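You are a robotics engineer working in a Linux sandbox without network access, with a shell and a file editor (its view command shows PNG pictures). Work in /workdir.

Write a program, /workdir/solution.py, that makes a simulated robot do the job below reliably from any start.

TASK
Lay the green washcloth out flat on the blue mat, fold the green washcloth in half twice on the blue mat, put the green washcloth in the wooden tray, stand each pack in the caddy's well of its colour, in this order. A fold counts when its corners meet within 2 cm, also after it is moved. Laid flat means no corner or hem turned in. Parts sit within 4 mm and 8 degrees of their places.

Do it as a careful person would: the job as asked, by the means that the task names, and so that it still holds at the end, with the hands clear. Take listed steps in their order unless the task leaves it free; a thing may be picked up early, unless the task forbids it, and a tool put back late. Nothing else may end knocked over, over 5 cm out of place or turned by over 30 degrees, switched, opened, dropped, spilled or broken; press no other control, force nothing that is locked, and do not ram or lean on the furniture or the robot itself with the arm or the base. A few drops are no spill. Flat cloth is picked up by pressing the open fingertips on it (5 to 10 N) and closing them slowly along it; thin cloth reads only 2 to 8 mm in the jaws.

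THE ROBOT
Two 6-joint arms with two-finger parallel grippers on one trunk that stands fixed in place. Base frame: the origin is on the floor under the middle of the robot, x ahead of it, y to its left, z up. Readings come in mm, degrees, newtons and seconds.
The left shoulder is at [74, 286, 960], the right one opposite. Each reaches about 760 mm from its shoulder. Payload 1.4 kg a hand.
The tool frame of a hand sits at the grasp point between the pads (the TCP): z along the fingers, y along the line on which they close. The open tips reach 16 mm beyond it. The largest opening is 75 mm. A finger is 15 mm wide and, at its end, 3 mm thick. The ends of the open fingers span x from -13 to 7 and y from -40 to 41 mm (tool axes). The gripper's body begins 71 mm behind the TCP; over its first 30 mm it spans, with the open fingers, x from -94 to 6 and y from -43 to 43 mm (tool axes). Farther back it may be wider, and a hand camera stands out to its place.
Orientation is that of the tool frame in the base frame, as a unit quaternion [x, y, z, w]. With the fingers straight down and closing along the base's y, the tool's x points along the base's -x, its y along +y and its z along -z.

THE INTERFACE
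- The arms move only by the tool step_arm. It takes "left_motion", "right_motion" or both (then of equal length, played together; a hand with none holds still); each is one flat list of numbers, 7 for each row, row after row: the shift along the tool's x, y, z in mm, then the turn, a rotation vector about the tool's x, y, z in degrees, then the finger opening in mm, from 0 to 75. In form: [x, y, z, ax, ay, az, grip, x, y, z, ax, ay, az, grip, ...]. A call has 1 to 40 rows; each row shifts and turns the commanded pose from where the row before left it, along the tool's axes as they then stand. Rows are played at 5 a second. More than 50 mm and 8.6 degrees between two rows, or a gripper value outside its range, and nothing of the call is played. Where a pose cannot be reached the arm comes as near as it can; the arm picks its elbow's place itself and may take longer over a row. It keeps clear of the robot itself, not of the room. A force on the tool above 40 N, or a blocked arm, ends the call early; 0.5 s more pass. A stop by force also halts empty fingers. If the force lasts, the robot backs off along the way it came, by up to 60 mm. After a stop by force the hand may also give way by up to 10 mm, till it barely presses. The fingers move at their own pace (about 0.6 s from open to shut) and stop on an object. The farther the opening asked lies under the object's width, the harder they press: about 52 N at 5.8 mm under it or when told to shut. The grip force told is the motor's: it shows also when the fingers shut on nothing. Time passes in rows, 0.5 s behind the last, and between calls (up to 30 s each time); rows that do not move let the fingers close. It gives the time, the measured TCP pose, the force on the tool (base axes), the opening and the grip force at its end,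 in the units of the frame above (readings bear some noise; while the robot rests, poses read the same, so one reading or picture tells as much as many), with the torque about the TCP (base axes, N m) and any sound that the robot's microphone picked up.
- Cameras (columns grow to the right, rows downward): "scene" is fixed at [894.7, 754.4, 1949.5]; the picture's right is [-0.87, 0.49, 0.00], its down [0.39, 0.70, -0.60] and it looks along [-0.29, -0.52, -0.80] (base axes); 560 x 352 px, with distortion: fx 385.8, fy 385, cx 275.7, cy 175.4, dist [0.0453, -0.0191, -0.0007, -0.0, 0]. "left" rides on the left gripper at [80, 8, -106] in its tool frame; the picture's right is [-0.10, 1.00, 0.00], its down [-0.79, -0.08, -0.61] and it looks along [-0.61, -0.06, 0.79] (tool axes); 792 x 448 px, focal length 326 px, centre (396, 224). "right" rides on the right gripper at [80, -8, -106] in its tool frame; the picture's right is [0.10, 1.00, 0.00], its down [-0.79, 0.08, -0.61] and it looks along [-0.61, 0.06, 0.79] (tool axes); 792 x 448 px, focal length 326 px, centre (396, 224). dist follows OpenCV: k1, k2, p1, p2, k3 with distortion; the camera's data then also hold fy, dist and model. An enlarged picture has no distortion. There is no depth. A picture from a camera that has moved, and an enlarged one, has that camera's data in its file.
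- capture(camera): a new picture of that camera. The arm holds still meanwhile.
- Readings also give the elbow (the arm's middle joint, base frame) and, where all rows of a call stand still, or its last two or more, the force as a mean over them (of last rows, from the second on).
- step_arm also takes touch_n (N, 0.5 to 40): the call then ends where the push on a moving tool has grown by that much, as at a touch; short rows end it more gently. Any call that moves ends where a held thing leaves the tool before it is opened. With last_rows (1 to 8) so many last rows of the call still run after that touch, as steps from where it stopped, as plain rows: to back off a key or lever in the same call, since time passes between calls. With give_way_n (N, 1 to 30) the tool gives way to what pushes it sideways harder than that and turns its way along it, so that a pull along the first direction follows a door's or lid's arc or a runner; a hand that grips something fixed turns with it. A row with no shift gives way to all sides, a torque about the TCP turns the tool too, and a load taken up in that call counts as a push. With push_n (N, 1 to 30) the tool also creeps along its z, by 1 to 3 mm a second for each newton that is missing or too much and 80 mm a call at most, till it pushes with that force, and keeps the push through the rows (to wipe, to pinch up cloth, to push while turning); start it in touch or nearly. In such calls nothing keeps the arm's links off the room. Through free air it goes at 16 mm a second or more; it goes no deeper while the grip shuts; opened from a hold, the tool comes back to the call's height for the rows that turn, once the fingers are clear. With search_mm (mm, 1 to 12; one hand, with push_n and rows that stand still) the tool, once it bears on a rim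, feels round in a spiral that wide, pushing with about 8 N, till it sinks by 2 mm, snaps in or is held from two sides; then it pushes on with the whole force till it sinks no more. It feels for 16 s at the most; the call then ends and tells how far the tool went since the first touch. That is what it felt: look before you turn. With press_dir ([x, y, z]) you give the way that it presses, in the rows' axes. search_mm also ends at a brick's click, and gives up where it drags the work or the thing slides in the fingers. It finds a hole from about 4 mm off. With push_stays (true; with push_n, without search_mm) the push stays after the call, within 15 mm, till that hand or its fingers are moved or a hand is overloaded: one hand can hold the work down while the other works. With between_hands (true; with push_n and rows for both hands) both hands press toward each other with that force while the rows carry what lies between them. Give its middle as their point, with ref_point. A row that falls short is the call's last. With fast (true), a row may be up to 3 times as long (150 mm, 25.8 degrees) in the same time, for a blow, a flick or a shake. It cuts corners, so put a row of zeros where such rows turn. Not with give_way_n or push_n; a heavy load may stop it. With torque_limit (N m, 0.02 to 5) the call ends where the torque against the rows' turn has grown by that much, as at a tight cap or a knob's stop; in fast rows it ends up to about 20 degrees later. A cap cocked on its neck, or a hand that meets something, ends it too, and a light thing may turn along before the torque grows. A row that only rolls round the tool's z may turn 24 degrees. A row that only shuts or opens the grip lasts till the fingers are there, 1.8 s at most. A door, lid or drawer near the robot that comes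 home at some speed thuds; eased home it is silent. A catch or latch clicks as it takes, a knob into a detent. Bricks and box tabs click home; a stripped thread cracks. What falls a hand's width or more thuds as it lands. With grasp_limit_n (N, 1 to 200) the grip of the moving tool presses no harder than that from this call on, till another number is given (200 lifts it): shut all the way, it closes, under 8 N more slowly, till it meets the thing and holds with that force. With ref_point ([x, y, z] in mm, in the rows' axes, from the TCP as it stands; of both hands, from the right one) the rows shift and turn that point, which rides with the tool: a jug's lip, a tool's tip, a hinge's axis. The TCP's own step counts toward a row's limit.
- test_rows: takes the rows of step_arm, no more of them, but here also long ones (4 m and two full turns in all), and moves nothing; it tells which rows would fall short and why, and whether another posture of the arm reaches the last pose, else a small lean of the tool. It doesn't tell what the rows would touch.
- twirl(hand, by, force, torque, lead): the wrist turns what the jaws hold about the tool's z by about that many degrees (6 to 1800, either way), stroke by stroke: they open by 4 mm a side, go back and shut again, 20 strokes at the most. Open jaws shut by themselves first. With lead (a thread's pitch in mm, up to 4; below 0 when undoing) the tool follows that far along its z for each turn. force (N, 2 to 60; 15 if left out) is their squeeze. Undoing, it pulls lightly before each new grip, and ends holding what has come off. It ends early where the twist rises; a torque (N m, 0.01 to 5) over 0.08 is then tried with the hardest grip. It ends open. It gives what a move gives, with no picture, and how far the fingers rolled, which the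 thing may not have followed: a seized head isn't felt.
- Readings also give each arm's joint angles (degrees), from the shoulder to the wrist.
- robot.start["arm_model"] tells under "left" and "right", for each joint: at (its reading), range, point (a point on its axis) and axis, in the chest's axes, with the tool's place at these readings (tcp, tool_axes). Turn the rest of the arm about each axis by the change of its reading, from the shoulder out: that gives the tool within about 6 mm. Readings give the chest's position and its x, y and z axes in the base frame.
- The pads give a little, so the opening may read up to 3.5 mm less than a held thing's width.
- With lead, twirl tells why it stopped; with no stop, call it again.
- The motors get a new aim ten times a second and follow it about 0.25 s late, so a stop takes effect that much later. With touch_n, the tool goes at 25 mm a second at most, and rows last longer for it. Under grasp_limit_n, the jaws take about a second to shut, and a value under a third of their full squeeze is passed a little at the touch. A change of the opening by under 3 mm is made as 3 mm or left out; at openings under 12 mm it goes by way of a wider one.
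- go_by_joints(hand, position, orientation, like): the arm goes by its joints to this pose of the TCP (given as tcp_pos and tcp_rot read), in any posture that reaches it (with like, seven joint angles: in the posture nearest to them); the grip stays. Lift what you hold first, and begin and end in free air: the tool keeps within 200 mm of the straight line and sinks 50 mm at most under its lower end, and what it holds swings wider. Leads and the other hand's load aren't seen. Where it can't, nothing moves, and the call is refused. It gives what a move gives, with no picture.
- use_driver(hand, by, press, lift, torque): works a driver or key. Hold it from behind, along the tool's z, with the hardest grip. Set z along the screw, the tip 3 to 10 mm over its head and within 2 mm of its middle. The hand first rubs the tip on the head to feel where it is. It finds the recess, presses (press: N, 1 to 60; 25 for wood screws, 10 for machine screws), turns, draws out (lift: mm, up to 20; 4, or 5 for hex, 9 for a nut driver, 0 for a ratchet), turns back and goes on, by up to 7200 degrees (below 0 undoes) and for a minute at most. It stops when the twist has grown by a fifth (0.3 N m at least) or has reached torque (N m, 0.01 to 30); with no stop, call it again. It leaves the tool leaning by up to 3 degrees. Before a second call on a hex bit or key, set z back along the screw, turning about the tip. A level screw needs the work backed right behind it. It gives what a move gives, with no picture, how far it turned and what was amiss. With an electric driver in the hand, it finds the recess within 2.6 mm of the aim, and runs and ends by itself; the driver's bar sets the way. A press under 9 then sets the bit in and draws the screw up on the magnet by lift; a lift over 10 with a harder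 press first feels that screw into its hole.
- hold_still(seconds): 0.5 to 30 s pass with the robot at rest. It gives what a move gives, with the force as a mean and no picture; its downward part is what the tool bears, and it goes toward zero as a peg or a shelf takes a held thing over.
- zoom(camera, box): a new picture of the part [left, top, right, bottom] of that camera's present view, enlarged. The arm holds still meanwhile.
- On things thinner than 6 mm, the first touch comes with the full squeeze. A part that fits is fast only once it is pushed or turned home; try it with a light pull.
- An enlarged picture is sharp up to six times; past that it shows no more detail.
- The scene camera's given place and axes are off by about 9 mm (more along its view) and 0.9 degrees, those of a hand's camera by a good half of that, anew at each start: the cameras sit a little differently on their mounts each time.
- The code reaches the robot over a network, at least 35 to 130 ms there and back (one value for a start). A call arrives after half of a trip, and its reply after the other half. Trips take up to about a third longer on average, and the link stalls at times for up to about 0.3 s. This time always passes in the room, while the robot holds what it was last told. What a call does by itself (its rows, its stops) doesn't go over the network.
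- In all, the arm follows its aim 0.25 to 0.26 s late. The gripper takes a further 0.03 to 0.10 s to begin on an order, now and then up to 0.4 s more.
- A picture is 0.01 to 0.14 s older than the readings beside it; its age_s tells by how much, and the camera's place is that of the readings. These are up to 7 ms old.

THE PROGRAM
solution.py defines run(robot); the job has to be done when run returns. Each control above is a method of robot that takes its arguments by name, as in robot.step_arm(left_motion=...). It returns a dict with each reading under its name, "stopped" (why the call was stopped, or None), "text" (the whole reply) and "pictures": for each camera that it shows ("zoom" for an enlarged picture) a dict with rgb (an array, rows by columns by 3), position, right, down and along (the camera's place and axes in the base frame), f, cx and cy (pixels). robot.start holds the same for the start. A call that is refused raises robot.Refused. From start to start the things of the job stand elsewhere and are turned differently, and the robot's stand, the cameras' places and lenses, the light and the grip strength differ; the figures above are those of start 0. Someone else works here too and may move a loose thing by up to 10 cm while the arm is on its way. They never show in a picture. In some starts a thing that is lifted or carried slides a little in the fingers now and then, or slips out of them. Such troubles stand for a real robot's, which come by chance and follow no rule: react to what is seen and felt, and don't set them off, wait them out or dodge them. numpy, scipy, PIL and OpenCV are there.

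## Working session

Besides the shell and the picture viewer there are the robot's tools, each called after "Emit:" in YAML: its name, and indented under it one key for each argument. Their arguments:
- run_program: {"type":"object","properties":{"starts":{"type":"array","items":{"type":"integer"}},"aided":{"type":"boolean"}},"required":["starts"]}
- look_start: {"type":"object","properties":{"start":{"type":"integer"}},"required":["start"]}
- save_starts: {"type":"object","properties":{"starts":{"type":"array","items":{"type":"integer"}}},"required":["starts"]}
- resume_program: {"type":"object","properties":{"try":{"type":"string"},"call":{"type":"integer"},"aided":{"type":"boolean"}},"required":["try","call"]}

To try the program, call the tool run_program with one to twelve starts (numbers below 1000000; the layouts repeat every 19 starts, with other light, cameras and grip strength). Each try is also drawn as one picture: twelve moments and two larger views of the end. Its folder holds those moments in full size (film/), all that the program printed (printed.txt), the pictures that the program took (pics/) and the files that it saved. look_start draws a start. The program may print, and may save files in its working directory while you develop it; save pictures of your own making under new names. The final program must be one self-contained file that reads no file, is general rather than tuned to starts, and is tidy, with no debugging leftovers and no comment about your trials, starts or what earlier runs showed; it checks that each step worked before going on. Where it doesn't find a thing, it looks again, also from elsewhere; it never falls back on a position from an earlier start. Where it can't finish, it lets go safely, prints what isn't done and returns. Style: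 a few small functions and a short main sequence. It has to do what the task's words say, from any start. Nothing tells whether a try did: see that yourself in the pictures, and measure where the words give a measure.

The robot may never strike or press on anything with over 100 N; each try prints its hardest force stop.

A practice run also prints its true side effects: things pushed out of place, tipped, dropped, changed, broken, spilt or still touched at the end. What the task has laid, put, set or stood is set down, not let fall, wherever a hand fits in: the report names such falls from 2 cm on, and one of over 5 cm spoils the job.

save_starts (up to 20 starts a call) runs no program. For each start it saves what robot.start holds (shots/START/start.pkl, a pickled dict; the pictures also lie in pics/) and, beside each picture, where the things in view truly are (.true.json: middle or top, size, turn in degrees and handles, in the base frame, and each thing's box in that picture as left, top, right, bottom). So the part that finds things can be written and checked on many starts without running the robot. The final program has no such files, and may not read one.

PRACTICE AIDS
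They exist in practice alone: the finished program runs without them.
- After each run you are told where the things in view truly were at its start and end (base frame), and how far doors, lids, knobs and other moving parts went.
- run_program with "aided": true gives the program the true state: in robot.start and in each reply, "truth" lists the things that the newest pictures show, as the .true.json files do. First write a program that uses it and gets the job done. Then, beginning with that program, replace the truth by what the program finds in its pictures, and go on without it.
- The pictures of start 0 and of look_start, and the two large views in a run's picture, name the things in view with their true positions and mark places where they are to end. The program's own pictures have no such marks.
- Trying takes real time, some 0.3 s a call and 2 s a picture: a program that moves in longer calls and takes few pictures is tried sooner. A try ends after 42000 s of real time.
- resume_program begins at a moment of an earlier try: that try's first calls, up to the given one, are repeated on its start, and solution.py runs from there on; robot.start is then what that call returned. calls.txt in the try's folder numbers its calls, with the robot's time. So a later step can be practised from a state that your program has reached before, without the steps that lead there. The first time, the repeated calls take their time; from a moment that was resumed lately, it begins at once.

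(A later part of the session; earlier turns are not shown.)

```bash
cd /workdir && cat src/d_pinch.py src/f_cloth.py src/i_main.py
```

```text
# ---------------------------------------------------------------- handling the cloth

HOVER = TABLE + 75
PINCH_HEIGHTS = (TABLE - 5, HOVER)


def on_mat(rig, ideal, size):
    """The place nearest to the ideal one where a rectangle of this size lies well within the mat."""
    axes, room = turn('z', rig.mat[2])[:2, :2], (MAT_SIZE - size) / 2 - 12
    return rig.mat[:2] + axes @ np.clip((ideal - rig.mat[:2]) @ axes, -room, room)


def cloth_blocks(rig):
    """What the hands keep clear of while they work on the cloth: the packs' side of the table and the tray's walls."""
    walls = [Block(rig.tray.centre + (TRAY / 2 - 3) * toward(rig.tray.yaw + k), TRAY_TOP, (6, TRAY), rig.tray.yaw + k)
             for k in range(0, 360, 90)]
    return [Block(rig.mat[:2] + 485 * toward(rig.mat[2] - 90), 855, (1500, 600), rig.mat[2])] + walls


def holds(arm):
    return arm.grip == 0 and arm.width > 0.9


def press_depth(arm, point):
    """How far below the table to aim for a press of about 7 N: the arm is softer the farther out it is."""
    return np.clip(7.0 * (norm(point[:2] - arm.base[:2]) / 330) ** 1.6 - 2, 2, 9)


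def hover(rig, spots, width):
    """Bring open hands over their spots, each given as (point, orientation); an idle hand is parked first."""
    for arm in rig.arms:
        if arm not in spots and norm(arm.aim[0] - parked(arm)[0]) > 30:
            rig.swing({arm: parked(arm)})
        arm.grip = width if arm in spots else arm.grip
    return rig.swing({arm: tip_pose(p, HOVER, R) for arm, (p, R) in spots.items()})


def work_jaws(rig, arms, width, rows, still=None):
    """Open or shut the jaws slowly; given a point, the finger nearer to it stays in its place."""
    if still is None:
        return rig.set_grip(arms, width, rows)
    ends = {}
    for arm in arms:
        jaws = arm.aim[1][:, 1] * np.sign(arm.aim[1][:2, 1] @ (still - arm.tip[:2]))
        ends[arm] = [shifted(arm.aim, jaws * (arm.width - max(width, 5)) / 2)]
    travel = max(norm(end[0] - arm.aim[0]) for arm, (end,) in ends.items())
    return rig.move(ends, travel / rows + 0.01, rest=1, grip=width)


def pinch(rig, spots, still=None):
    """Press the open fingertips on the cloth, close them slowly and ease off; tells whether all hands hold."""
    rig.move({arm: [tip_pose(p, TABLE + 28, R)] for arm, (p, R) in spots.items()}, 20, rest=2)
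    rig.settle(spots, 2.0, 1)
    rig.move({arm: [tip_pose(p, MAT_TOP - press_depth(arm, p), R)] for arm, (p, R) in spots.items()}, 7)
    if not work_jaws(rig, spots, 0, 12, still):
        rig.set_grip(spots, 0, rows=2)
    rig.move({arm: [tip_pose(arm.tip, TABLE + 14, R)] for arm, (_, R) in spots.items()}, 8)
    return all(holds(arm) for arm in spots)


def let_go(rig, arms, width=30.0, still=None):
    work_jaws(rig, arms, width, 4, still)
    rig.move({arm: [shifted(arm.aim, UP * 25), shifted(arm.aim, UP * max(30, HOVER + 35 - arm.tip[2]))] for arm in arms}, 15)


def slip_out(rig, arm, width):
    """Open a leaning hand without pressing its lower finger down, and draw it back along its fingers."""
    jaws = arm.aim[1][:, 1]
    arm.grip = width
    rig.move({arm: [shifted(arm.aim, jaws * np.clip(3 * jaws[2], -1, 1) * (width - arm.width) / 2)]}, 4, rest=2)
    back = -35 * arm.aim[1][:, 2]
    rig.move({arm: [shifted(arm.aim, back * [1.3, 1.3, 1]), shifted(arm.aim, back + UP * 60)]}, 12)


def set_down(rig, arms):
    """After a miss or a slip: take the empty hands away, and lay down what the others still hold."""
    for arm in sorted(arms, key=holds):
        if holds(arm) and arm.tip[2] > TABLE + 35:
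            spot = on_mat(rig, np.array([350, 130 * arm.side]), 100)
            rig.swing({arm: tip_pose(spot, TABLE + 20, facing(arm.bearing(spot)))}, 22)
        let_go(rig, [arm], max(30.0, arm.grip))
        rig.swing({arm: parked(arm)})
    return False


def carry_hem(rig, span, way, stops, step=25.0, rest=1):
    """Carry a hem with both hands, so far apart, through stops given as its (middle, yaw, height over the table)."""
    routes = {arm: [] for arm in rig.arms}
    try:
        for arm, (middle, yaw, height) in itertools.product(rig.arms, stops):
            point, R = middle + arm.side * span / 2 * toward(yaw + 90), facing(yaw - 10 * arm.side * way)
            lean = tilt_of(arm.leaned(tip_pose(point, TABLE + height, R))[1])     # lifts the cloth's edge, and so all of it
            routes[arm].append(tip_pose(point, TABLE + height - 1.4 * lean * np.clip(height / 200 - 0.2, 0, 1), R))
        return rig.move(routes, step, rest) and all(holds(arm) for arm in rig.arms)
    except GiveUp:
        return False


def slide(rig, cloth, goal, turned):
    """Press the open fingertips on the cloth, and slide it to a goal while turning it by so many degrees."""
    plans, long = [], turn('z', cloth.yaw)[:2, cloth.size.argmax()] * cloth.size.max()
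    for arm, along, off in itertools.product(rig.arms, (0, -0.14, 0.14, -0.27, 0.27), range(-60, 61, 15)):
        ends = cloth.centre + along * long, goal + along * turn('z', turned)[:2, :2] @ long
        yaw = arm.bearing(cloth.centre) + off - turned / 2
        Rs = [leaning(arm, point, PINCH_HEIGHTS, yaw + part * turned, most=48) for part, point in enumerate(ends)]
        if all(R is not None and clearance(tip_pose(point, TABLE, R), 70, cloth_blocks(rig)) > 9 for point, R in zip(ends, Rs)):
            plans.append((max(map(tilt_of, Rs)) + 80 * abs(along) + 0.1 * abs(off), arm, ends, Rs))
    if not plans:
        return False
    _, arm, ends, Rs = min(plans, key=lambda plan: plan[0])
    hover(rig, {arm: (ends[0], Rs[0])}, 70)
    first, last = (tip_pose(point, cloth.levels[-1] + 1 - press_depth(arm, point), R) for point, R in zip(ends, Rs))
    rig.move({arm: [shifted(first, UP * 30), first]}, 10)
    rig.move({arm: [last]}, 10, rest=1)
    rig.move({arm: [shifted(last, UP * 25), shifted(last, UP * 100)]}, 15)
    return True


# ---------------------------------------------------------------- laying the cloth flat

CORNER_INSET, HEM_SPAN = 22.0, 192.0
LAY = [(280, 285), (305, 262)], [(255, 220), (140, 120), (55, 46), (15, 20), (15, 10)]


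def flat_place(rig):
    return on_mat(rig, np.array([417, max(10, rig.mat[1] - 5)]), CLOTH + np.array([16, 40]))


def is_square(cloth):
    tips = cloth.tips()
    sides, diagonals = (norm(tips - np.roll(tips, k, 0)) for k in (1, 2))
    return cloth.area > 0.965 * CLOTH ** 2 and sides.min() > CLOTH - 12 and diagonals.min() > 1.35 * CLOTH


def lies_flat(rig, cloth):
    """Whether the cloth is a whole square, laid where and how the folds need it."""
    return (is_square(cloth) and abs(cloth.yaw - rig.mat[2]) < 9 and norm(cloth.centre - flat_place(rig)) < 40
            and off_mat(rig, cloth.outline) < 0)


def off_mat(rig, points):
    """How far the farthest of the points lies beyond the mat's edge."""
    return (np.abs((points - rig.mat[:2]) @ turn('z', rig.mat[2])[:2, :2]) - MAT_SIZE / 2).max()


def hem_spot(arm, corner, yaw, way):
    """Where and how a hand takes its corner of the near (way is 1) or the far (-1) hem."""
    point = corner + 15 * way * toward(yaw) - 10 * arm.side * toward(yaw + 90)
    return point, leaning(arm, point, PINCH_HEIGHTS, yaw - 10 * arm.side * way, most=45)


def hem_effort(rig, corners, way):
    """How awkward it is for the hands to take the hem between a left and a right corner; infinite if they cannot."""
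    yaw = heading(corners[0] - corners[1]) - 90
    effort = abs(yaw) / 3
    if abs(yaw) > 62 or corners[:, 0].min() < rig.mat[0] - MAT_SIZE[0] / 2 - 30:
        return np.inf
    for arm, corner in zip(rig.arms, corners):
        point, R = hem_spot(arm, corner, yaw, way)
        if R is None or clearance(tip_pose(point, TABLE, R), 48, cloth_blocks(rig)) < 9:
            return np.inf
        effort += 0.6 * tilt_of(R)
    return effort


def hem_plans(rig, cloth):
    """Hems that lie open along the outline, as (cost, their left and right corner, yaw, way)."""
    for (i, _, blunt), (j, _, blunter) in itertools.permutations(cloth.corners(), 2):
        hem = np.roll(cloth.outline, -i, 0)[:(j - i) % len(cloth.outline) + 1]
        axes = turn('z', heading(hem[-1] - hem[0]))[:2, :2]
        chord, bow = norm(hem[-1] - hem[0]), np.abs((hem - hem[0]) @ axes[:, 1]).max()
        sticks_out = np.abs((cloth.outline - (hem[0] + hem[-1]) / 2) @ axes[:, 0]).max() - CLOTH / 2
        way = 1 if axes[0, 1] > 0 else -1
        if 236 < 2 * len(hem) < 285 and chord > 220 and bow < 30 and sticks_out < 32 and max(blunt, blunter) < 70:
            corners, doubt = hem[[0, -1]][::way], blunt + blunter + bow + 2 * max(0, sticks_out - 8)
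            yield doubt + hem_effort(rig, corners, way), corners, heading(way * axes[:, 1]), way


def take_hem(rig, corners, yaw, way):
    """Pinch both corners of a hem after a close look at each; tells whether both hands hold."""
    spots = {arm: hem_spot(arm, corner, yaw, way) for arm, corner in zip(rig.arms, corners)}
    hover(rig, spots, 48)
    for arm, corner in zip(rig.arms, corners):
        seen = free_corner(rig.look(arm), yaw + arm.side * (90 + 45 * way), corner, 45)
        if seen is not None:
            spots[arm] = spots[arm][0] + seen - corner, spots[arm][1]
    return pinch(rig, spots, corners.mean(0)) or set_down(rig, rig.arms)


def spread_out(rig, way):
    """Lift the held hem till the cloth hangs still, and lay the cloth on the mat by drawing it after the hands."""
    left, right = (arm.tip[:2] for arm in rig.arms)
    start, turned, yaw = (left + right) / 2, heading(left - right) - 90, rig.mat[2]
    trail = way * toward(yaw)
    hem = flat_place(rig) - trail * CLOTH / 2
    lift = [(start + (hem + 150 * trail - start) * part, turned + wrap(yaw - turned) * part, 70 + 215 * part)
            for part in np.linspace(0, 1, 5)]
    hang, lay = ([(hem + trail * out, yaw, up) for out, up in stops] for stops in LAY)
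    if not (carry_hem(rig, HEM_SPAN, way, lift + hang, rest=6) and carry_hem(rig, HEM_SPAN, way, lay, 30)):
        return set_down(rig, rig.arms)
    let_go(rig, rig.arms, 40, hem)
    return True


def prospect(rig, centre, goal):
    """The effort of taking a near hem once the cloth has been drawn to a goal, where it trails as a square, more or less."""
    efforts = []
    for shift, turned in (([0, 0], 0), ([-20, 0], 7), ([20, 0], -7), ([0, -20], -7), ([0, 20], 7)):
        axis = heading(goal - centre) + turned
        square = rectangle(goal + shift - 150 * toward(axis), (CLOTH, CLOTH), axis + 45)
        to_tray = norm(np.linspace(square, np.roll(square, 1, 0), 5) - rig.tray.centre).min()
        effort = min(hem_effort(rig, square[[k - 1, k]], 1) for k in range(4))
        efforts.append(min(effort, 100) + 0.5 * max(0, 0.6 * TRAY - to_tray))
    return np.mean(efforts)


def drag_plans(rig, cloth):
    """Ways to draw the cloth out by a corner, onto the mat or back off it, as (cost, hand, spot, last pose)."""
    blocks = cloth_blocks(rig)
    goals = [rig.mat[:2] + offset for offset in itertools.product(range(-150, 181, 30), range(-120, 91, 30))]
    goals = [(goal, prospect(rig, cloth.centre, goal)) for goal in goals if 280 < goal[0] < 640]
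    goals = sorted(goals, key=lambda goal: goal[1])[:24] + [(np.array([max(340, rig.mat[0] - 110), rig.mat[1] + 400]), 90)]
    grips = [(cloth.outline[k] + CORNER_INSET * inward, inward, blunt) for k, inward, blunt in cloth.corners()]
    grips += [(p + 25 * unit(cloth.centre - p), unit(cloth.centre - p), 130) for p in cloth.outline[::40]]
    for (point, inward, blunt), arm in itertools.product(grips, rig.arms):
        for awkward, R in hand_poses(arm, point, PINCH_HEIGHTS, heading(inward), blocks, 50, 45, 180)[:1]:
            for goal, dearer in goals:
                against = abs(wrap(heading(goal - point) - heading(point - cloth.centre)))
                cost = blunt + dearer + 0.3 * against + max(0, against - 80) + 0.4 * max(0, 320 - norm(goal - point))
                yaw = yaw_of(R) + np.clip(wrap(heading(cloth.centre - goal) - heading(inward)), -45, 45)
                for later, last in hand_poses(arm, goal, [TABLE + 12], yaw, blocks, 30, 90)[:1]:
                    later += 3 * max(0, tilt_of(last) - 36)
                    yield cost + 0.6 * awkward + 0.3 * later, arm, (point, R), tip_pose(goal, TABLE + 28, last)


def drag(rig, arm, spot, last, high):
    """Draw the cloth low over the table, where it springs open as it trails; a stack is first hung up."""
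    hover(rig, {arm: spot}, 50)
    if not pinch(rig, {arm: spot}):
        return set_down(rig, [arm])
    point, R = spot
    way = np.linspace(at(point, TRAY_TOP), at(last[0], TRAY_TOP), 30)
    high = high or min(block.distance(way).min() for block in cloth_blocks(rig)[1:]) < 25
    if not (rig.move({arm: [tip_pose(point, TABLE + (240 if high else 28), R)]}) and rig.swing({arm: last}, 25, 0)):
        return set_down(rig, [arm])
    rig.move({arm: [shifted(arm.aim, -UP * 16)]}, rest=1)
    let_go(rig, [arm])
    return True


def lay_flat(rig):
    """Draw the cloth open by its corners until a hem can be taken, and lay it out by that; gives its outline."""
    chance, ways = np.random.default_rng(0), []

    def cheapest(plans):
        return min((plan for plan in plans if plan[0] < np.inf), default=None,
                   key=lambda plan: plan[0] + chance.normal(0, 4 * attempt))

    for attempt in range(18):
        cloth = see_cloth(rig)
        share = cloth.area / CLOTH ** 2
        if lies_flat(rig, cloth):
            return cloth
        if is_square(cloth) and attempt % 3 and slide(rig, cloth, flat_place(rig), rig.mat[2] - cloth.yaw):
            continue
        hems = hem_plans(rig, cloth) if len(ways) < 3 and share > 0.55 else ()
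        plan = cheapest((cost + 80 * (ways[-1:] == [way]), corners, yaw, way) for cost, corners, yaw, way in hems)
        ways = ways + [plan[-1]] if plan else []
        if plan:
            take_hem(rig, *plan[1:]) and spread_out(rig, plan[-1])
            continue
        plan = cheapest(drag_plans(rig, cloth))
        if plan:
            drag(rig, *plan[1:], high=share < 0.33 or attempt % 3 == 2 and share < 0.62)
    raise GiveUp('the washcloth could not be laid flat')


# ---------------------------------------------------------------- folding it and putting it away

TOP_LAYER_SHIFT = 5.0       # leftward; the second fold takes it up
FLAP_GRIP, FLAP_FOOT, FLAP_RISE, FLAP_OPENING = np.array([50.0, 17]), np.array([52.0, -32]), 78.0, 54


def take_exactly(rig, arm, cloth, corner, spot, width, thickness, still=None):
    """Pinch near a corner, which the hand's camera first checks from just above; tells whether all layers are held."""
    hover(rig, {arm: spot}, width)
    fit = realign(cloth, rig.look(arm), corner, 100)
    held = fit is not None and pinch(rig, {arm: (spot[0] + fit[:2], spot[1])}, still) and arm.width > thickness
    return held or set_down(rig, [arm])


def fold_once(rig, cloth):
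    """Hang the cloth up by its near corners, lay its free half away from the robot and bring them back onto the free hem."""
    yaw = cloth.yaw
    if not take_hem(rig, cloth.tips()[[3, 0]], yaw, 1):
        return False
    left, right = (arm.tip[:2] for arm in rig.arms)
    hem = (left + right) / 2

    def carry(*stops, step=25.0):
        return carry_hem(rig, norm(left - right), 1, [(hem + out * toward(yaw), yaw, up) for out, up in stops], step)

    if not carry((5, 120), (-25, 270), (-20, 240), (30, 195), (95, 135), (110, 100)):
        return set_down(rig, rig.arms)
    for stop in ((90, 82), (72, 70), (54, 62), (36, 58), (18, 56), (0, 56)):
        if not carry(stop):
            return set_down(rig, rig.arms)
        free = free_hem(rig, yaw)
        if free:
            break
    else:
        return spread_out(rig, 1) and False
    hem, yaw = free
    carry((36, 48))
    hem, yaw = free_hem(rig, yaw) or free
    hem, yaw = hem + TOP_LAYER_SHIFT * toward(yaw + 90), yaw - np.degrees(TOP_LAYER_SHIFT / CLOTH)
    carry((21, 30), (11, 14), step=12)
    rig.settle(rig.arms, 1.5, 1)
    let_go(rig, rig.arms, 40, hem)
    return True


def free_hem(rig, yaw):
    """The middle and the heading of the hem that lies under the two hands; None unless both its corners show."""
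    left = free_corner(rig.look(rig.left), yaw + 135, rig.left.tip, 130)
    right = None if left is None else free_corner(rig.look(rig.right), yaw - 135, rig.right.tip, 130)
    if right is not None and abs(norm(left - right) - CLOTH) < 12:
        return (left + right) / 2, heading(left - right) - 90
    return None


def flap_plan(rig, right, left):
    """The better hand to carry a strip's near right corner onto its near left: (cost, hand, first spot, last spot)."""
    yaw, plans = heading(left - right) - 90, [(np.inf, None, None, None)]
    start, goal = (corner + turn('z', yaw)[:2, :2] @ offset for corner, offset in ((right, FLAP_GRIP), (left, FLAP_FOOT)))
    for arm in rig.arms:
        first = leaning(arm, start, PINCH_HEIGHTS, yaw, most=48, roll=7)      # the outer finger reaches down to the mat
        last = leaning(arm, goal, (TABLE + 15, TABLE + 100), yaw, most=48, roll=-50)
        spots = (start, first), (goal, last)
        if all(R is not None and clearance(tip_pose(p, TABLE + 15, R), FLAP_OPENING, cloth_blocks(rig)) > 4 for p, R in spots):
            plans.append((max(72 * abs(first[2, 0]), 93 * abs(last[2, 0])) + 8 * (arm is rig.right), arm, *spots))
    return min(plans, key=lambda plan: plan[0])


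def strip_places(rig, strip):
    """Where on the mat the strip could lie for its fold, as (cost, centre, yaw)."""
    for x, y, yaw in itertools.product(range(-140, 41, 20), range(-20, 41, 12), range(-30, 31, 10)):
        box = rectangle(rig.mat[:2] + [x, y], strip.size, yaw)
        if off_mat(rig, box) < -6:
            effort = 12 + 0.05 * norm(box.mean(0) - strip.centre) + 0.2 * abs(yaw - strip.yaw)
            yield flap_plan(rig, box[0], box[3])[0] + effort, box.mean(0), yaw


def fold_again(rig, strip):
    """Carry the strip's right end over to its left, leaning the hand so that the flap springs open flat."""
    right, left = strip.tip(strip.yaw - 135), strip.tip(strip.yaw + 135)
    across = unit(left - right)
    cost, arm, spot, end = flap_plan(rig, right, left)
    cost = np.inf if off_mat(rig, strip.outline) > 2 else cost
    if cost > 34:
        better, centre, yaw = min(strip_places(rig, strip), key=lambda place: place[0])
        if better < cost and slide(rig, strip, centre, yaw - strip.yaw):
            return False
    if arm is None or not take_exactly(rig, arm, strip, right, spot, FLAP_OPENING, 5.3, left):
        return False
    first, (goal, last) = spot[1], end
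    start = arm.tip[:2]

    def arc(parts, end):
        poses = []
        for part in parts:
            R = between((start, first), (start, last), part)[1]
            point = start + (end - start) * (1 - np.cos(np.pi * part)) / 2
            poses.append((at(point, TABLE + 18 + FLAP_RISE * np.sin(np.pi * part)) - R @ TIP, R))
        return rig.move({arm: poses}, 15, rest=1) and holds(arm)

    if not arc(np.linspace(0.1, 0.8, 8), goal - 15 * across):
        return set_down(rig, [arm])
    fit = realign(strip, rig.look(arm), left, 100)
    arc([0.9, 1], goal if fit is None else goal + fit[:2])
    rig.settle([arm], 1.5, 1)
    slip_out(rig, arm, 36)
    return True


def tray_plans(rig, arm):
    """Ways to end with the pad inside the tray, as (cost, the way from the held corner across the pad, last pose)."""
    tray, blocks = rig.tray, cloth_blocks(rig)
    for off, nearer, z in itertools.product(range(-45, 46, 5), (0, 12, 24), range(8, 42, 8)):
        yaw = arm.bearing(tray.centre) + off
        middle = tray.centre - toward(arm.bearing(tray.centre)) * nearer
        corners = (rectangle(middle, (120, 120), yaw + 45) - tray.centre) @ turn('z', tray.yaw)[:2, :2]
        room, point = TRAY / 2 - 5 - np.abs(corners).max(), middle - toward(yaw) * (85 - CORNER_INSET)
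        R = leaning(arm, point, [TRAY_FLOOR + z], yaw, most=62) if room > 8 else None
        if R is not None and clearance(tip_pose(point, TRAY_FLOOR + z, R), 56, blocks) > 6:
            yield 0.8 * z + 0.6 * tilt_of(R) - room + 0.1 * abs(off), toward(yaw), tip_pose(point, TRAY_FLOOR + z, R)


def nearest_in_reach(arm, pose, most_tilt):
    for back in range(0, 300, 8):
        nearer = shifted(pose, -back * at(toward(arm.bearing(pose[0])), 0))
        R = leaning(arm, nearer[0] + nearer[1] @ TIP, [nearer[0][2]], yaw_of(pose[1]), int(tilt_of(pose[1])), most_tilt)
        if R is not None:
            return tip_pose(nearer[0] + nearer[1] @ TIP, nearer[0][2], R)
    return pose


def into_tray(rig, pad):
    """Squeeze the corner where the cloth's four corners lie, and lay the pad in the tray by drawing it back."""
    arm, corner, inward = rig.left, pad.tip(pad.yaw + 135), toward(pad.yaw - 45)
    see_tray(rig)
    plan = min(tray_plans(rig, arm), key=lambda plan: plan[0], default=None)
    if plan is None:
        raise GiveUp('the wooden tray is out of reach')
    _, across, last = plan
    point = corner + 22 * inward
    grasps = [facing(pad.yaw - 45, tilt) for tilt in sorted(range(0, 40, 3), key=lambda tilt: abs(tilt - tilt_of(last[1])))]
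    grasps = [R for R in grasps for poses in [[tip_pose(point, z, R) for z in PINCH_HEIGHTS]]
              if all(arm.reaches(pose) and clearance(pose, 72, cloth_blocks(rig)) > 9 for pose in poses)]
    if not grasps or not take_exactly(rig, arm, pad, corner, (point, grasps[0]), 72, 3):
        return False
    lay = [nearest_in_reach(arm, shifted(last, at(across * out, up)), 66) for out, up in ((130, 165), (130, 115), (50, 35))]
    lift = [tip_pose(point + inward * out, TABLE + up, grasps[0]) for out, up in ((0, 50), (50, 180))]
    if not (rig.move({arm: lift}, 15) and holds(arm) and rig.swing({arm: lay[0]}, 20) and holds(arm)
            and rig.move({arm: lay[1:] + [last]}, 15, rest=1)):
        return set_down(rig, [arm])
    rig.set_grip([arm], 56, rows=4)
    rig.move({arm: [shifted(arm.aim, UP * 12 - 15 * arm.aim[1][:, 2]), shifted(arm.aim, UP * 80 - 40 * arm.aim[1][:, 2])]}, 12)
    return True


def is_strip(rig, cloth):
    return cloth.fills([115, 240], [150, 288], 32)


def is_pad(rig, cloth):
    return cloth.fills(115, 158, 28)


def is_in_tray(rig, cloth):
    return cloth.fills(112, 165, 32) and norm(cloth.centre - rig.tray.centre) < 50


def put_cloth_away(rig):
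    """Lay the cloth flat, fold it twice and put it in the tray; a step that fails is repeated, or all is begun anew."""
    steps = (fold_once, fold_again, into_tray)
    states = ((lies_flat, ONE_LAYER), (is_strip, TWO_LAYERS), (is_pad, FOUR_LAYERS), (is_in_tray, FOUR_LAYERS))
    done, cloth = 0, lay_flat(rig)
    for _ in range(14):
        went = steps[done](rig, cloth)
        done += went
        cloth = see_cloth(rig, states[done][1])
        if not states[done][0](rig, cloth):
            done, cloth = 0, lay_flat(rig)
        if done == len(steps):
            return
    raise GiveUp('the washcloth could not be folded and put in the tray')


# ---------------------------------------------------------------- the job

def stand_down(rig):
    """Set down on the mat whatever a hand still holds, and take both hands out of the way."""
    for arm in rig.arms:
        if holds(arm) and rig.mat is not None:
            above = at(on_mat(rig, np.array([400, 100 * arm.side]), 100), PACKS_TOP + 90), arm.aim[1]
            rig.move({arm: [lifted(arm, arm.aim, above[0][2])]}, 18)
            rig.swing({arm: above}, 25)
            rig.move({arm: [(at(above[0], TABLE + 25), above[1])]}, 10, touch_n=8)
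            let_go(rig, [arm], min(75.0, arm.width + 25))
        rig.move({arm: [lifted(arm, arm.aim, PACKS_TOP + 50)]}, 18)
        rig.swing({arm: parked(arm)})


def run(robot):
    rig = Rig(robot)
    undone = ['fold the washcloth and put it in the tray', 'stand the packs in their wells']
    try:
        views = calibrate(rig)
        find_wall(rig, views)
        see_tray(rig, views)
        put_cloth_away(rig)
        undone.pop(0)
        stand_packs(rig)
        print('All done.')
    except (GiveUp, robot.Refused) as trouble:
        print(f'Not done: {"; ".join(undone)} ({trouble}).')
    stand_down(rig)
```

```bash
cd /workdir && cat src/h_packs.py src/c_sight.py
```

```text
# ---------------------------------------------------------------- standing the packs in their wells

PACK_GRIP = 36.0        # newtons
PACKS_TOP = WELL_FLOOR + 110


def update_wells(packs, seen):
    """The wells keep their pattern: move it as a whole to where most of them were seen, and add the new ones."""
    pairs = [(pack.well, well) for pack, well in zip(packs, seen) if pack.well is not None and well is not None]
    if len(pairs) >= 3:
        old, new = (np.array(side) @ [1, 1j] for side in zip(*pairs))
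        turns = [((new[j] - new[i]) / (old[j] - old[i]), i) for i, j in itertools.permutations(range(len(old)), 2)]
        agree = max((np.abs((old - old[i]) * spin / abs(spin) + new[i] - new) < 5 for spin, i in turns), key=np.sum)
        old, new = old[agree], new[agree]
        spin = np.exp(1j * np.angle(np.vdot(old - old.mean(), new - new.mean())))
        for pack in packs:
            if pack.well is not None and agree.sum() >= 3:
                moved = (pack.well @ [1, 1j] - old.mean()) * spin + new.mean()
                pack.well = np.array([moved.real, moved.imag])
    for pack, well in zip(packs, seen):
        pack.well = well if pack.well is None else pack.well


def take_stock(rig, packs):
    """Look over the table's right side, from more places while a pack or a well is missing."""
    views = []
    for count, offset in enumerate(((-130, -340), (60, -350), (-170, -230), (-60, -60), (-180, -450), (200, -380), (150, -80))):
        views += survey(rig, rig.right, at(rig.mat[:2] + offset, CADDY_TOP), 2, 440)
        if count == 0 or not views:
            continue
        find_wall(rig, views)
        low, high = np.array([rig.mat[0] - 240, rig.wall.centre[1] + 1000]), rig.mat[:2] + [420, 170]
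        update_wells(packs, [find_well(views, pack, low, high)[0] for pack in packs])
        for pack in packs:
            foot, axis, match = find_pack(views, pack, low, high)
            if match > 0.22 and axis[2] < 1:
                middle = foot + axis * pack.height / 2
                close = survey(rig, rig.right, middle, 3, 370)
                if len(close) > 1:
                    foot, axis, match = find_pack(close, pack, middle[:2] - 110, middle[:2] + 110)
            pack.foot, pack.axis = (foot, axis) if match > 0.22 else (None, None)
        if all(pack.foot is not None and pack.well is not None for pack in packs):
            return


def obstacles(rig, packs, but, caddy_top=CADDY_TOP):
    wells = np.array([pack.well for pack in packs if pack.well is not None])
    along = np.linalg.svd(wells - wells.mean(0))[2][0]
    caddy = Block(wells.mean(0), caddy_top, (204, 152), heading(along))
    return [rig.wall, caddy] + [block for pack in packs if pack is not but for block in pack.blocks()]


def pose_cost(arm, pose, width, blocks):
    """How awkward and how tight it is to come down to a pose; infinite where the hand does not fit."""
    if not arm.reaches(pose, 4) or not arm.reaches(shifted(pose, UP * 35), 2):
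        return np.inf
    room = clearance(pose, width, blocks)
    roll = abs(wrap(yaw_of(pose[1]) - arm.bearing(pose[0])))
    stretched = not arm.reaches(shifted(pose, at(toward(arm.bearing(pose[0])) * 20, 45)), 2)
    misses = sum(norm(p - pose[0]) < 25 and norm(rotvec(R.T @ pose[1])) < 20 for p, R in arm.misses)
    return np.inf if room < 2 else max(0, 17 - room) ** 2 / 2 + roll / 8 + 30 * stretched + 30 * misses


def best_heading(arm, point, tilt, width, blocks):
    poses = [(point, facing(arm.bearing(point) + off, tilt)) for off in range(-105, 106, 15)]
    return min(((pose_cost(arm, pose, width, blocks), pose) for pose in poses), key=lambda item: item[0])


def plan_into_well(rig, packs, pack):
    """The cheapest way to take a standing pack to its well, as (cost, opening, grasp, release)."""
    arm, plans = rig.right, []
    around, at_well = obstacles(rig, packs, pack), obstacles(rig, packs, pack, CADDY_TOP - 14)
    for tilt, height in itertools.product(range(0, 57, 7), {max(48, pack.shoulder - 8), max(48, pack.shoulder + 4)}):
        extra = tilt / 4 + (height > pack.shoulder) * 6
        if plans and min(plan[0] for plan in plans) < extra:
            continue
        second, release = best_heading(arm, at(pack.well, WELL_FLOOR + height), tilt, 2 * pack.radius + 9, at_well)
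        for spare, dearer in ((18, 0), (10, 12)) if second < np.inf else ():
            first, grasp = best_heading(arm, pack.foot + UP * height, tilt, 2 * pack.radius + spare, around)
            plans.append((first + second + extra + dearer, 2 * pack.radius + spare, grasp, release))
    return min(plans, key=lambda plan: plan[0], default=(np.inf,))


def plan_off_its_side(rig, packs, pack):
    """The cheapest way to stand a fallen pack on the mat, or else to lay it there where it can be taken better."""
    arm, blocks, plans = rig.right, obstacles(rig, packs, pack), []
    spots = [np.array([x, y]) for x in np.arange(rig.mat[0] - 140, 500, 40) for y in rig.mat[1] + np.array([-70, 0, 70])]
    spot = max(spots, key=lambda p: min(130, *(b.distance(at(p, TABLE)) for b in blocks)) - abs(norm(p - arm.base[:2]) - 410))
    width, rise = 2 * pack.radius + 16, np.degrees(np.arcsin(pack.axis[2]))
    for part, flip, tilt in itertools.product((0.6, 0.8, 0.35), (1, -1), range(-48, 49, 8)):
        point = pack.foot + pack.axis * part * pack.height + UP * max(0, 21 - pack.radius)
        grasp = point, facing(heading(flip * pack.axis), tilt)
        first = pose_cost(arm, grasp, width, blocks) + 100 * abs(part - 0.6)
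        if first < np.inf:
            height = (point - pack.foot) @ pack.axis
            cost, release = best_heading(arm, at(spot, MAT_TOP + height), tilt + (90 - rise) * flip, width, blocks)
            plans.append((first + cost + 2 * max(0, abs(tilt + (90 - rise) * flip) - 40), width, grasp, release))
            for side in (-90, 90):
                release = at(spot, MAT_TOP + max(21, pack.radius)), facing(arm.bearing(spot) + side, tilt - rise * flip)
                plans.append((first + pose_cost(arm, release, width, blocks) + 300 + abs(tilt), width, grasp, release))
    return min(plans, key=lambda plan: plan[0], default=(np.inf,))


def next_move(rig, packs):
    """The pack to move next and its plan: far and right wells come first, and packs that are hemmed in last."""
    waiting = [pack for pack in packs if pack.foot is not None and pack.well is not None and not pack.seated]
    options = []
    for rank, pack in enumerate(sorted(waiting, key=lambda pack: pack.well @ [-3, 1])):
        plan = (plan_into_well if pack.stands else plan_off_its_side)(rig, packs, pack)
        options.append((plan[0] + 25 * rank, pack, plan))
        if options[-1][0] < 25 * (rank + 1):
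            break
    cost, pack, plan = min(options, key=lambda option: option[0], default=(np.inf, None, None))
    return (pack, *plan[1:]) if cost < np.inf else None


def lifted(arm, pose, z):
    return arm.leaned(shifted(pose, UP * max(0, z - pose[0][2])))


def grasp_pack(rig, pack, width, grasp):
    """Take a pack after another look at it; gives its foot and axis in the tool's frame, or None."""
    arm, middle = rig.right, pack.foot + pack.axis * pack.height / 2
    arm.grip = width
    above = lifted(arm, grasp, PACKS_TOP + 50)
    back = pose_to_see(arm, middle, yaw_of(grasp[1]), PACKS_TOP + 55, np.clip(tilt_of(grasp[1]) - 20, 0, 20), 20)
    rig.swing({arm: back if back and clearance(back, width, [rig.wall]) > 15 else above})
    for first in (True, False):
        views = [rig.look(arm)]
        foot, axis, match = fit_standing(views, pack, pack.foot) if pack.stands else fit_lying(views, pack, pack.foot, pack.axis)
        if first and (match < 0.25 or norm(foot - pack.foot) > 13):
            return None
        if match > 0.3 and norm(foot - pack.foot) < (13 if first else 7):
            grasp, pack.foot, pack.axis = shifted(grasp, foot - pack.foot), foot, axis
        if first:
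            if not (rig.swing({arm: lifted(arm, grasp, PACKS_TOP + 40)}, rest=0)
                    and rig.move({arm: [lifted(arm, grasp, grasp[0][2] + 35), grasp]}, 10, rest=2)):
                rig.move({arm: [lifted(arm, arm.aim, PACKS_TOP + 50)]}, 15)
                return None
        elif norm(arm.pose[0] - grasp[0]) > 2.5:
            rig.move({arm: [grasp]}, rest=2)
            rig.settle([arm], 1.5, 2)
    rig.set_grip([arm], 0, rows=4, grasp_limit_n=PACK_GRIP)
    p, R = arm.pose
    return ((pack.foot - p) @ R * [1, 0, 1], unit(pack.axis @ R * [1, 0, 1])) if carries(arm, pack) else None


def carries(arm, pack):
    return 2 * pack.cap - 4 < arm.width < 2 * pack.radius + 3


def upright_at(foot, hold, R):
    """The pose near the orientation R in which the held pack stands upright with its foot at a point."""
    R = rotmat(np.degrees(np.cross(R @ hold[1], UP))) @ R
    return foot - R @ hold[0], R


def wells_shift(view, packs, pack):
    """By how much the rings around a pack's well lie off where they were thought to be."""
    known = [other for other in packs if other.well is not None]

    def score(x):
        parts = [np.array(ring_match([view], other, other.well + x)) * np.exp(-(norm(other.well - pack.well) / 60) ** 2)
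                 for other in known]
        total, count = sum(parts)
        return total / (count + 6)

    tries = level_grid((-21, -21), (22, 22), 3.0, 0)[..., :2].reshape(-1, 2)
    shift, match = climb(score, tries[(score(tries) - norm(tries) / 600).argmax()], (1.2, 1.2))
    return shift if match > 0.1 else None


def watch_caddy(rig, packs):
    """Bring the left hand's camera to where it sees the wells from the mat's side."""
    arm, wells = rig.left, np.array([pack.well for pack in packs if pack.well is not None])
    middle, options = at(wells.mean(0), CADDY_TOP + 30), []
    for yaw, distance, tilt in itertools.product(range(-90, -44, 8), range(400, 700, 40), range(5, 50, 8)):
        R = facing(yaw, tilt)
        pose = middle - facing(yaw, tilt + 22)[:, 2] * distance - R @ arm.mount[0], R
        if pose[0][1] > wells[:, 1].max() + 230 and pose[0][2] > 860 and arm.reaches(pose, 5):
            options.append((yaw + distance / 12 + abs(tilt - 25) / 2, pose))
    arm.grip = 0.0
    if options and arm.pose[0][1] > wells[:, 1].max() + 480:
        rig.swing({arm: min(options, key=lambda option: option[0])[1]})


def sight_held(rig, packs, pack, hold):
    """Look at the held pack and at the rings with both cameras; gives how the pack sits in the fingers."""
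    p, R = rig.right.pose
    foot, axis = p + R @ hold[0], R @ hold[1]
    around = box_points((-45, 45), (-45, 45), (-8, foot[2] + pack.height + 12 - CADDY_TOP), 200) + at(pack.well, CADDY_TOP)
    views = [rig.look(rig.right), close_look(rig, rig.left, around)]
    shift = wells_shift(views[0], packs, pack)
    for other in packs:
        if shift is not None and other.well is not None:
            other.well = other.well + shift
    shift = wells_shift(views[1], packs, pack)
    if shift is None:
        return hold
    views[1].place = views[1].place - at(shift, 0)
    fingers = np.split(hand_points((p, R), rig.right.width)[0], 2)
    views[1].free &= ~covered_by(views[1], fingers, int(3 * views[1].focal[0] / norm(p - views[1].place)))
    foot, seen_axis, match = fit_free(views, pack, foot, axis)
    return ((foot - p) @ R, seen_axis @ R if norm(seen_axis - axis) > 0.08 else hold[1]) if match > 0.2 else hold


def into_well(rig, packs, pack, hold, R):
    """Bring the held pack's foot over its ring by sight and lower it; tells whether it went in."""
    arm = rig.right

    def lower(z, step, off=(0, 0)):
        rig.move({arm: [upright_at(at(pack.well + off, z), hold, R)]}, step, rest=2)
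        return arm.pose[0] + arm.pose[1] @ hold[0]

    lower(CADDY_TOP + 24, 12)
    rig.settle([arm], 2.0, 2)
    hold = sight_held(rig, packs, pack, hold)
    for off in ((0, 0), (0, 0), (1.5, 0), (-1.5, 0), (0, 1.5), (0, -1.5), (3, 0), (-3, 0)):
        for _ in range(3):
            lower(CADDY_TOP + 6, 6, off)
            rig.settle([arm], 1.0, 2)
            if not carries(arm, pack):
                return False
            hold = sight_held(rig, packs, pack, hold)
            if norm((arm.pose[0] + arm.pose[1] @ hold[0] - at(pack.well + off, CADDY_TOP + 6)) * [1, 1, 0.3]) < 1.6:
                break
        if lower(CADDY_TOP - 6, 3, off)[2] < CADDY_TOP - 3.2 and lower(CADDY_TOP - 14, 3, off)[2] < CADDY_TOP - 9:
            lower(WELL_FLOOR, 4, off)
            pack.foot, pack.axis = at(pack.well, WELL_FLOOR), UP
            return True
        lower(CADDY_TOP + 12, 6)
    return False


def carry_pack(rig, pack, hold, goal):
    """Lift the held pack over the others and bring it above a pose; tells whether it is still held."""
    arm, high = rig.right, PACKS_TOP + 18 + norm(hold[0])
    rig.move({arm: [lifted(arm, shifted(arm.aim, UP), high)]}, 18)
    if carries(arm, pack):
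        rig.swing({arm: lifted(arm, goal, high)}, 30, rest=0)
    return carries(arm, pack)


def move_pack(rig, packs, pack, width, grasp, release):
    """Carry out one plan; tells whether the pack now stands in its well."""
    arm, stood, done = rig.right, pack.stands, False
    hold = grasp_pack(rig, pack, width, grasp)
    arm.misses.append(grasp if hold is None else release)       # should the pack be left over, it is tried another way
    if hold is not None:
        if carry_pack(rig, pack, hold, release) and stood:
            watch_caddy(rig, packs)
            done = into_well(rig, packs, pack, hold, release[1])
            release = shifted(grasp, UP * (TABLE - pack.foot[2] if not done else 0))
        if not done and carries(arm, pack) and carry_pack(rig, pack, hold, release):
            rig.move({arm: [lifted(arm, release, release[0][2] + 15), shifted(release, -UP)]}, 10, rest=2)
        width = 2 * pack.radius + 9
    if hold is not None or arm.grip == 0:
        rig.set_grip([arm], width, rows=3, grasp_limit_n=200)
        rig.move({arm: [lifted(arm, arm.aim, arm.aim[0][2] + 25), lifted(arm, shifted(arm.aim, UP * 26), PACKS_TOP + 50)]}, 15)
    return done


def stand_packs(rig):
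    packs = all_packs()
    for _ in range(16):
        rig.swing({rig.left: parked(rig.left)})
        take_stock(rig, packs)
        if all(pack.well is not None and pack.seated for pack in packs):
            return
        move, watching = next_move(rig, packs), False
        while move:
            clear_of_left = move[0].stands and move[0].foot[1] < rig.mat[1] - 130
            if watching and not clear_of_left:
                rig.swing({rig.left: parked(rig.left)})
            watching = move_pack(rig, packs, *move)
            move = next_move(rig, packs) if watching else None
    raise GiveUp('not in their wells: ' + ', '.join(p.name for p in packs if p.well is None or not p.seated))


# ---------------------------------------------------------------- looking at the table

def covered_by(view, parts, margin):
    """The pixels within the hulls of sets of points."""
    mask = np.zeros(view.rgb.shape[:2], np.uint8)
    for part in parts:
        cv2.fillConvexPoly(mask, cv2.convexHull(np.clip(view.pixels(part), -9000, 9000).astype(np.int32)), 1)
    return morph(mask, cv2.MORPH_DILATE, 2 * margin + 1)


def hidden_by_hand(view, margin=6):
    """The pixels that the camera's own hand may cover."""
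    if not hasattr(view, 'arm'):
        return np.zeros(view.rgb.shape[:2], bool)
    place, axes = view.arm.camera_mount(view.arm.errors)
    fingers, body = hand_shape(view.width)
    parts = (*np.split(fingers, 2), body[body[:, 2] > -95])
    return covered_by(view, [view.place + (part - place) @ axes @ view.axes.T for part in parts], margin)


def find_wall(rig, views):
    """The pale blue wall on the robot's right stands where the table's warm colour ends."""
    grid = level_grid(rig.mat[:2] + [-120, -800], rig.mat[:2] + [300, -200], 4.0, TABLE)
    warmth = []
    for view in views:
        red, blue = (sample(view.rgb[..., k], view.pixels(grid)) + 1 for k in (0, 2))
        warmth.append(np.ma.array(np.log(red / blue), mask=~seen_on(view, ~hidden_by_hand(view), grid)))
    profile = np.ma.median(np.ma.concatenate(warmth), 0)
    cool, warm = np.percentile(profile.compressed(), [15, 85])
    gain = np.cumsum((profile - 0.65 * cool - 0.35 * warm).filled(0))
    rig.wall = Block([0, grid[0, gain.argmin(), 1] - 1000], 3000, (4000, 2000))


def viewpoint(rig, arm, point, yaw, distance):
    """A steep view of a point from a heading, with the point clear of the fingers; None if out of reach."""
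    for tilt, nearer in itertools.product((0, 5, -5, 10, -10, 15, -15, 20, -20, 25, 30, 35), (1, 0.88)):
        R = facing(yaw, tilt)
        pose = point - facing(yaw, tilt + 22)[:, 2] * distance * nearer - R @ arm.mount[0], R
        if (arm.reaches(pose, 5) and pose[0][0] > 190 and pose[0][2] > 900 and arm.side * pose[0][1] > -60
                and clearance(pose, 0, [rig.wall]) > 40):
            return pose
    return None


def viewpoints(rig, arm, point, count, distance):
    """Views of a point from headings that lie far apart, the nearest to the hand first."""
    found = [viewpoint(rig, arm, point, arm.bearing(point) + off, distance) for off in range(-75, 76, 15)]
    found = [pose for pose in found if pose]
    found = [pose for pose in found if tilt_of(pose[1]) < min(tilt_of(R) for _, R in found) + 16]
    picks = np.linspace(0, len(found) - 1, count) if count > 1 else [(len(found) - 1) / 2]
    found = [found[k] for k in np.unique(np.round(picks).astype(int))] if found else []
    turns = [norm(arm.readings_for(pose) - arm.joints) for pose in found]
    return found[::-1] if turns and turns[-1] < turns[0] else found


def survey(rig, arm, point, count=2, distance=470.0):
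    views, arm.grip = [], 0.0
    for pose in viewpoints(rig, arm, point, count, distance):
        rig.swing({arm: pose})
        views.append(rig.look(arm))
    return views


def close_look(rig, arm, points):
    """An enlarged picture that holds the points, or the plain one where they fill it."""
    view = View({'rgb': np.zeros((*PICTURE[::-1], 3), np.uint8), **arm.lens}, arm.camera_pose(arm.pose))
    pixels = view.pixels(points)
    low, high = pixels.min(0), pixels.max(0)
    size = PICTURE * np.clip(((high - low) / PICTURE).max(), 1 / 6, 1)
    corner = np.clip((low + high - size) / 2, 0, PICTURE - size)
    return rig.look(arm, None if size[0] > 0.7 * PICTURE[0] else [*corner, *(corner + size)])


def climb(score, start, steps, rounds=4):
    """The parameters near the start that score best, by ever finer grids; score takes rows of parameters."""
    pattern = np.array(list(itertools.product((0, -1, 1, -2, 2)[:5 if len(start) < 4 else 3], repeat=len(start))))
    best, steps = np.array(start, float), np.array(steps, float)
    for _ in range(rounds):
        scores = score(best + pattern * steps)
        best, steps = best + pattern[scores.argmax()] * steps, steps * (0.5 if len(start) < 4 else 0.7)
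    return best, scores.max()
```

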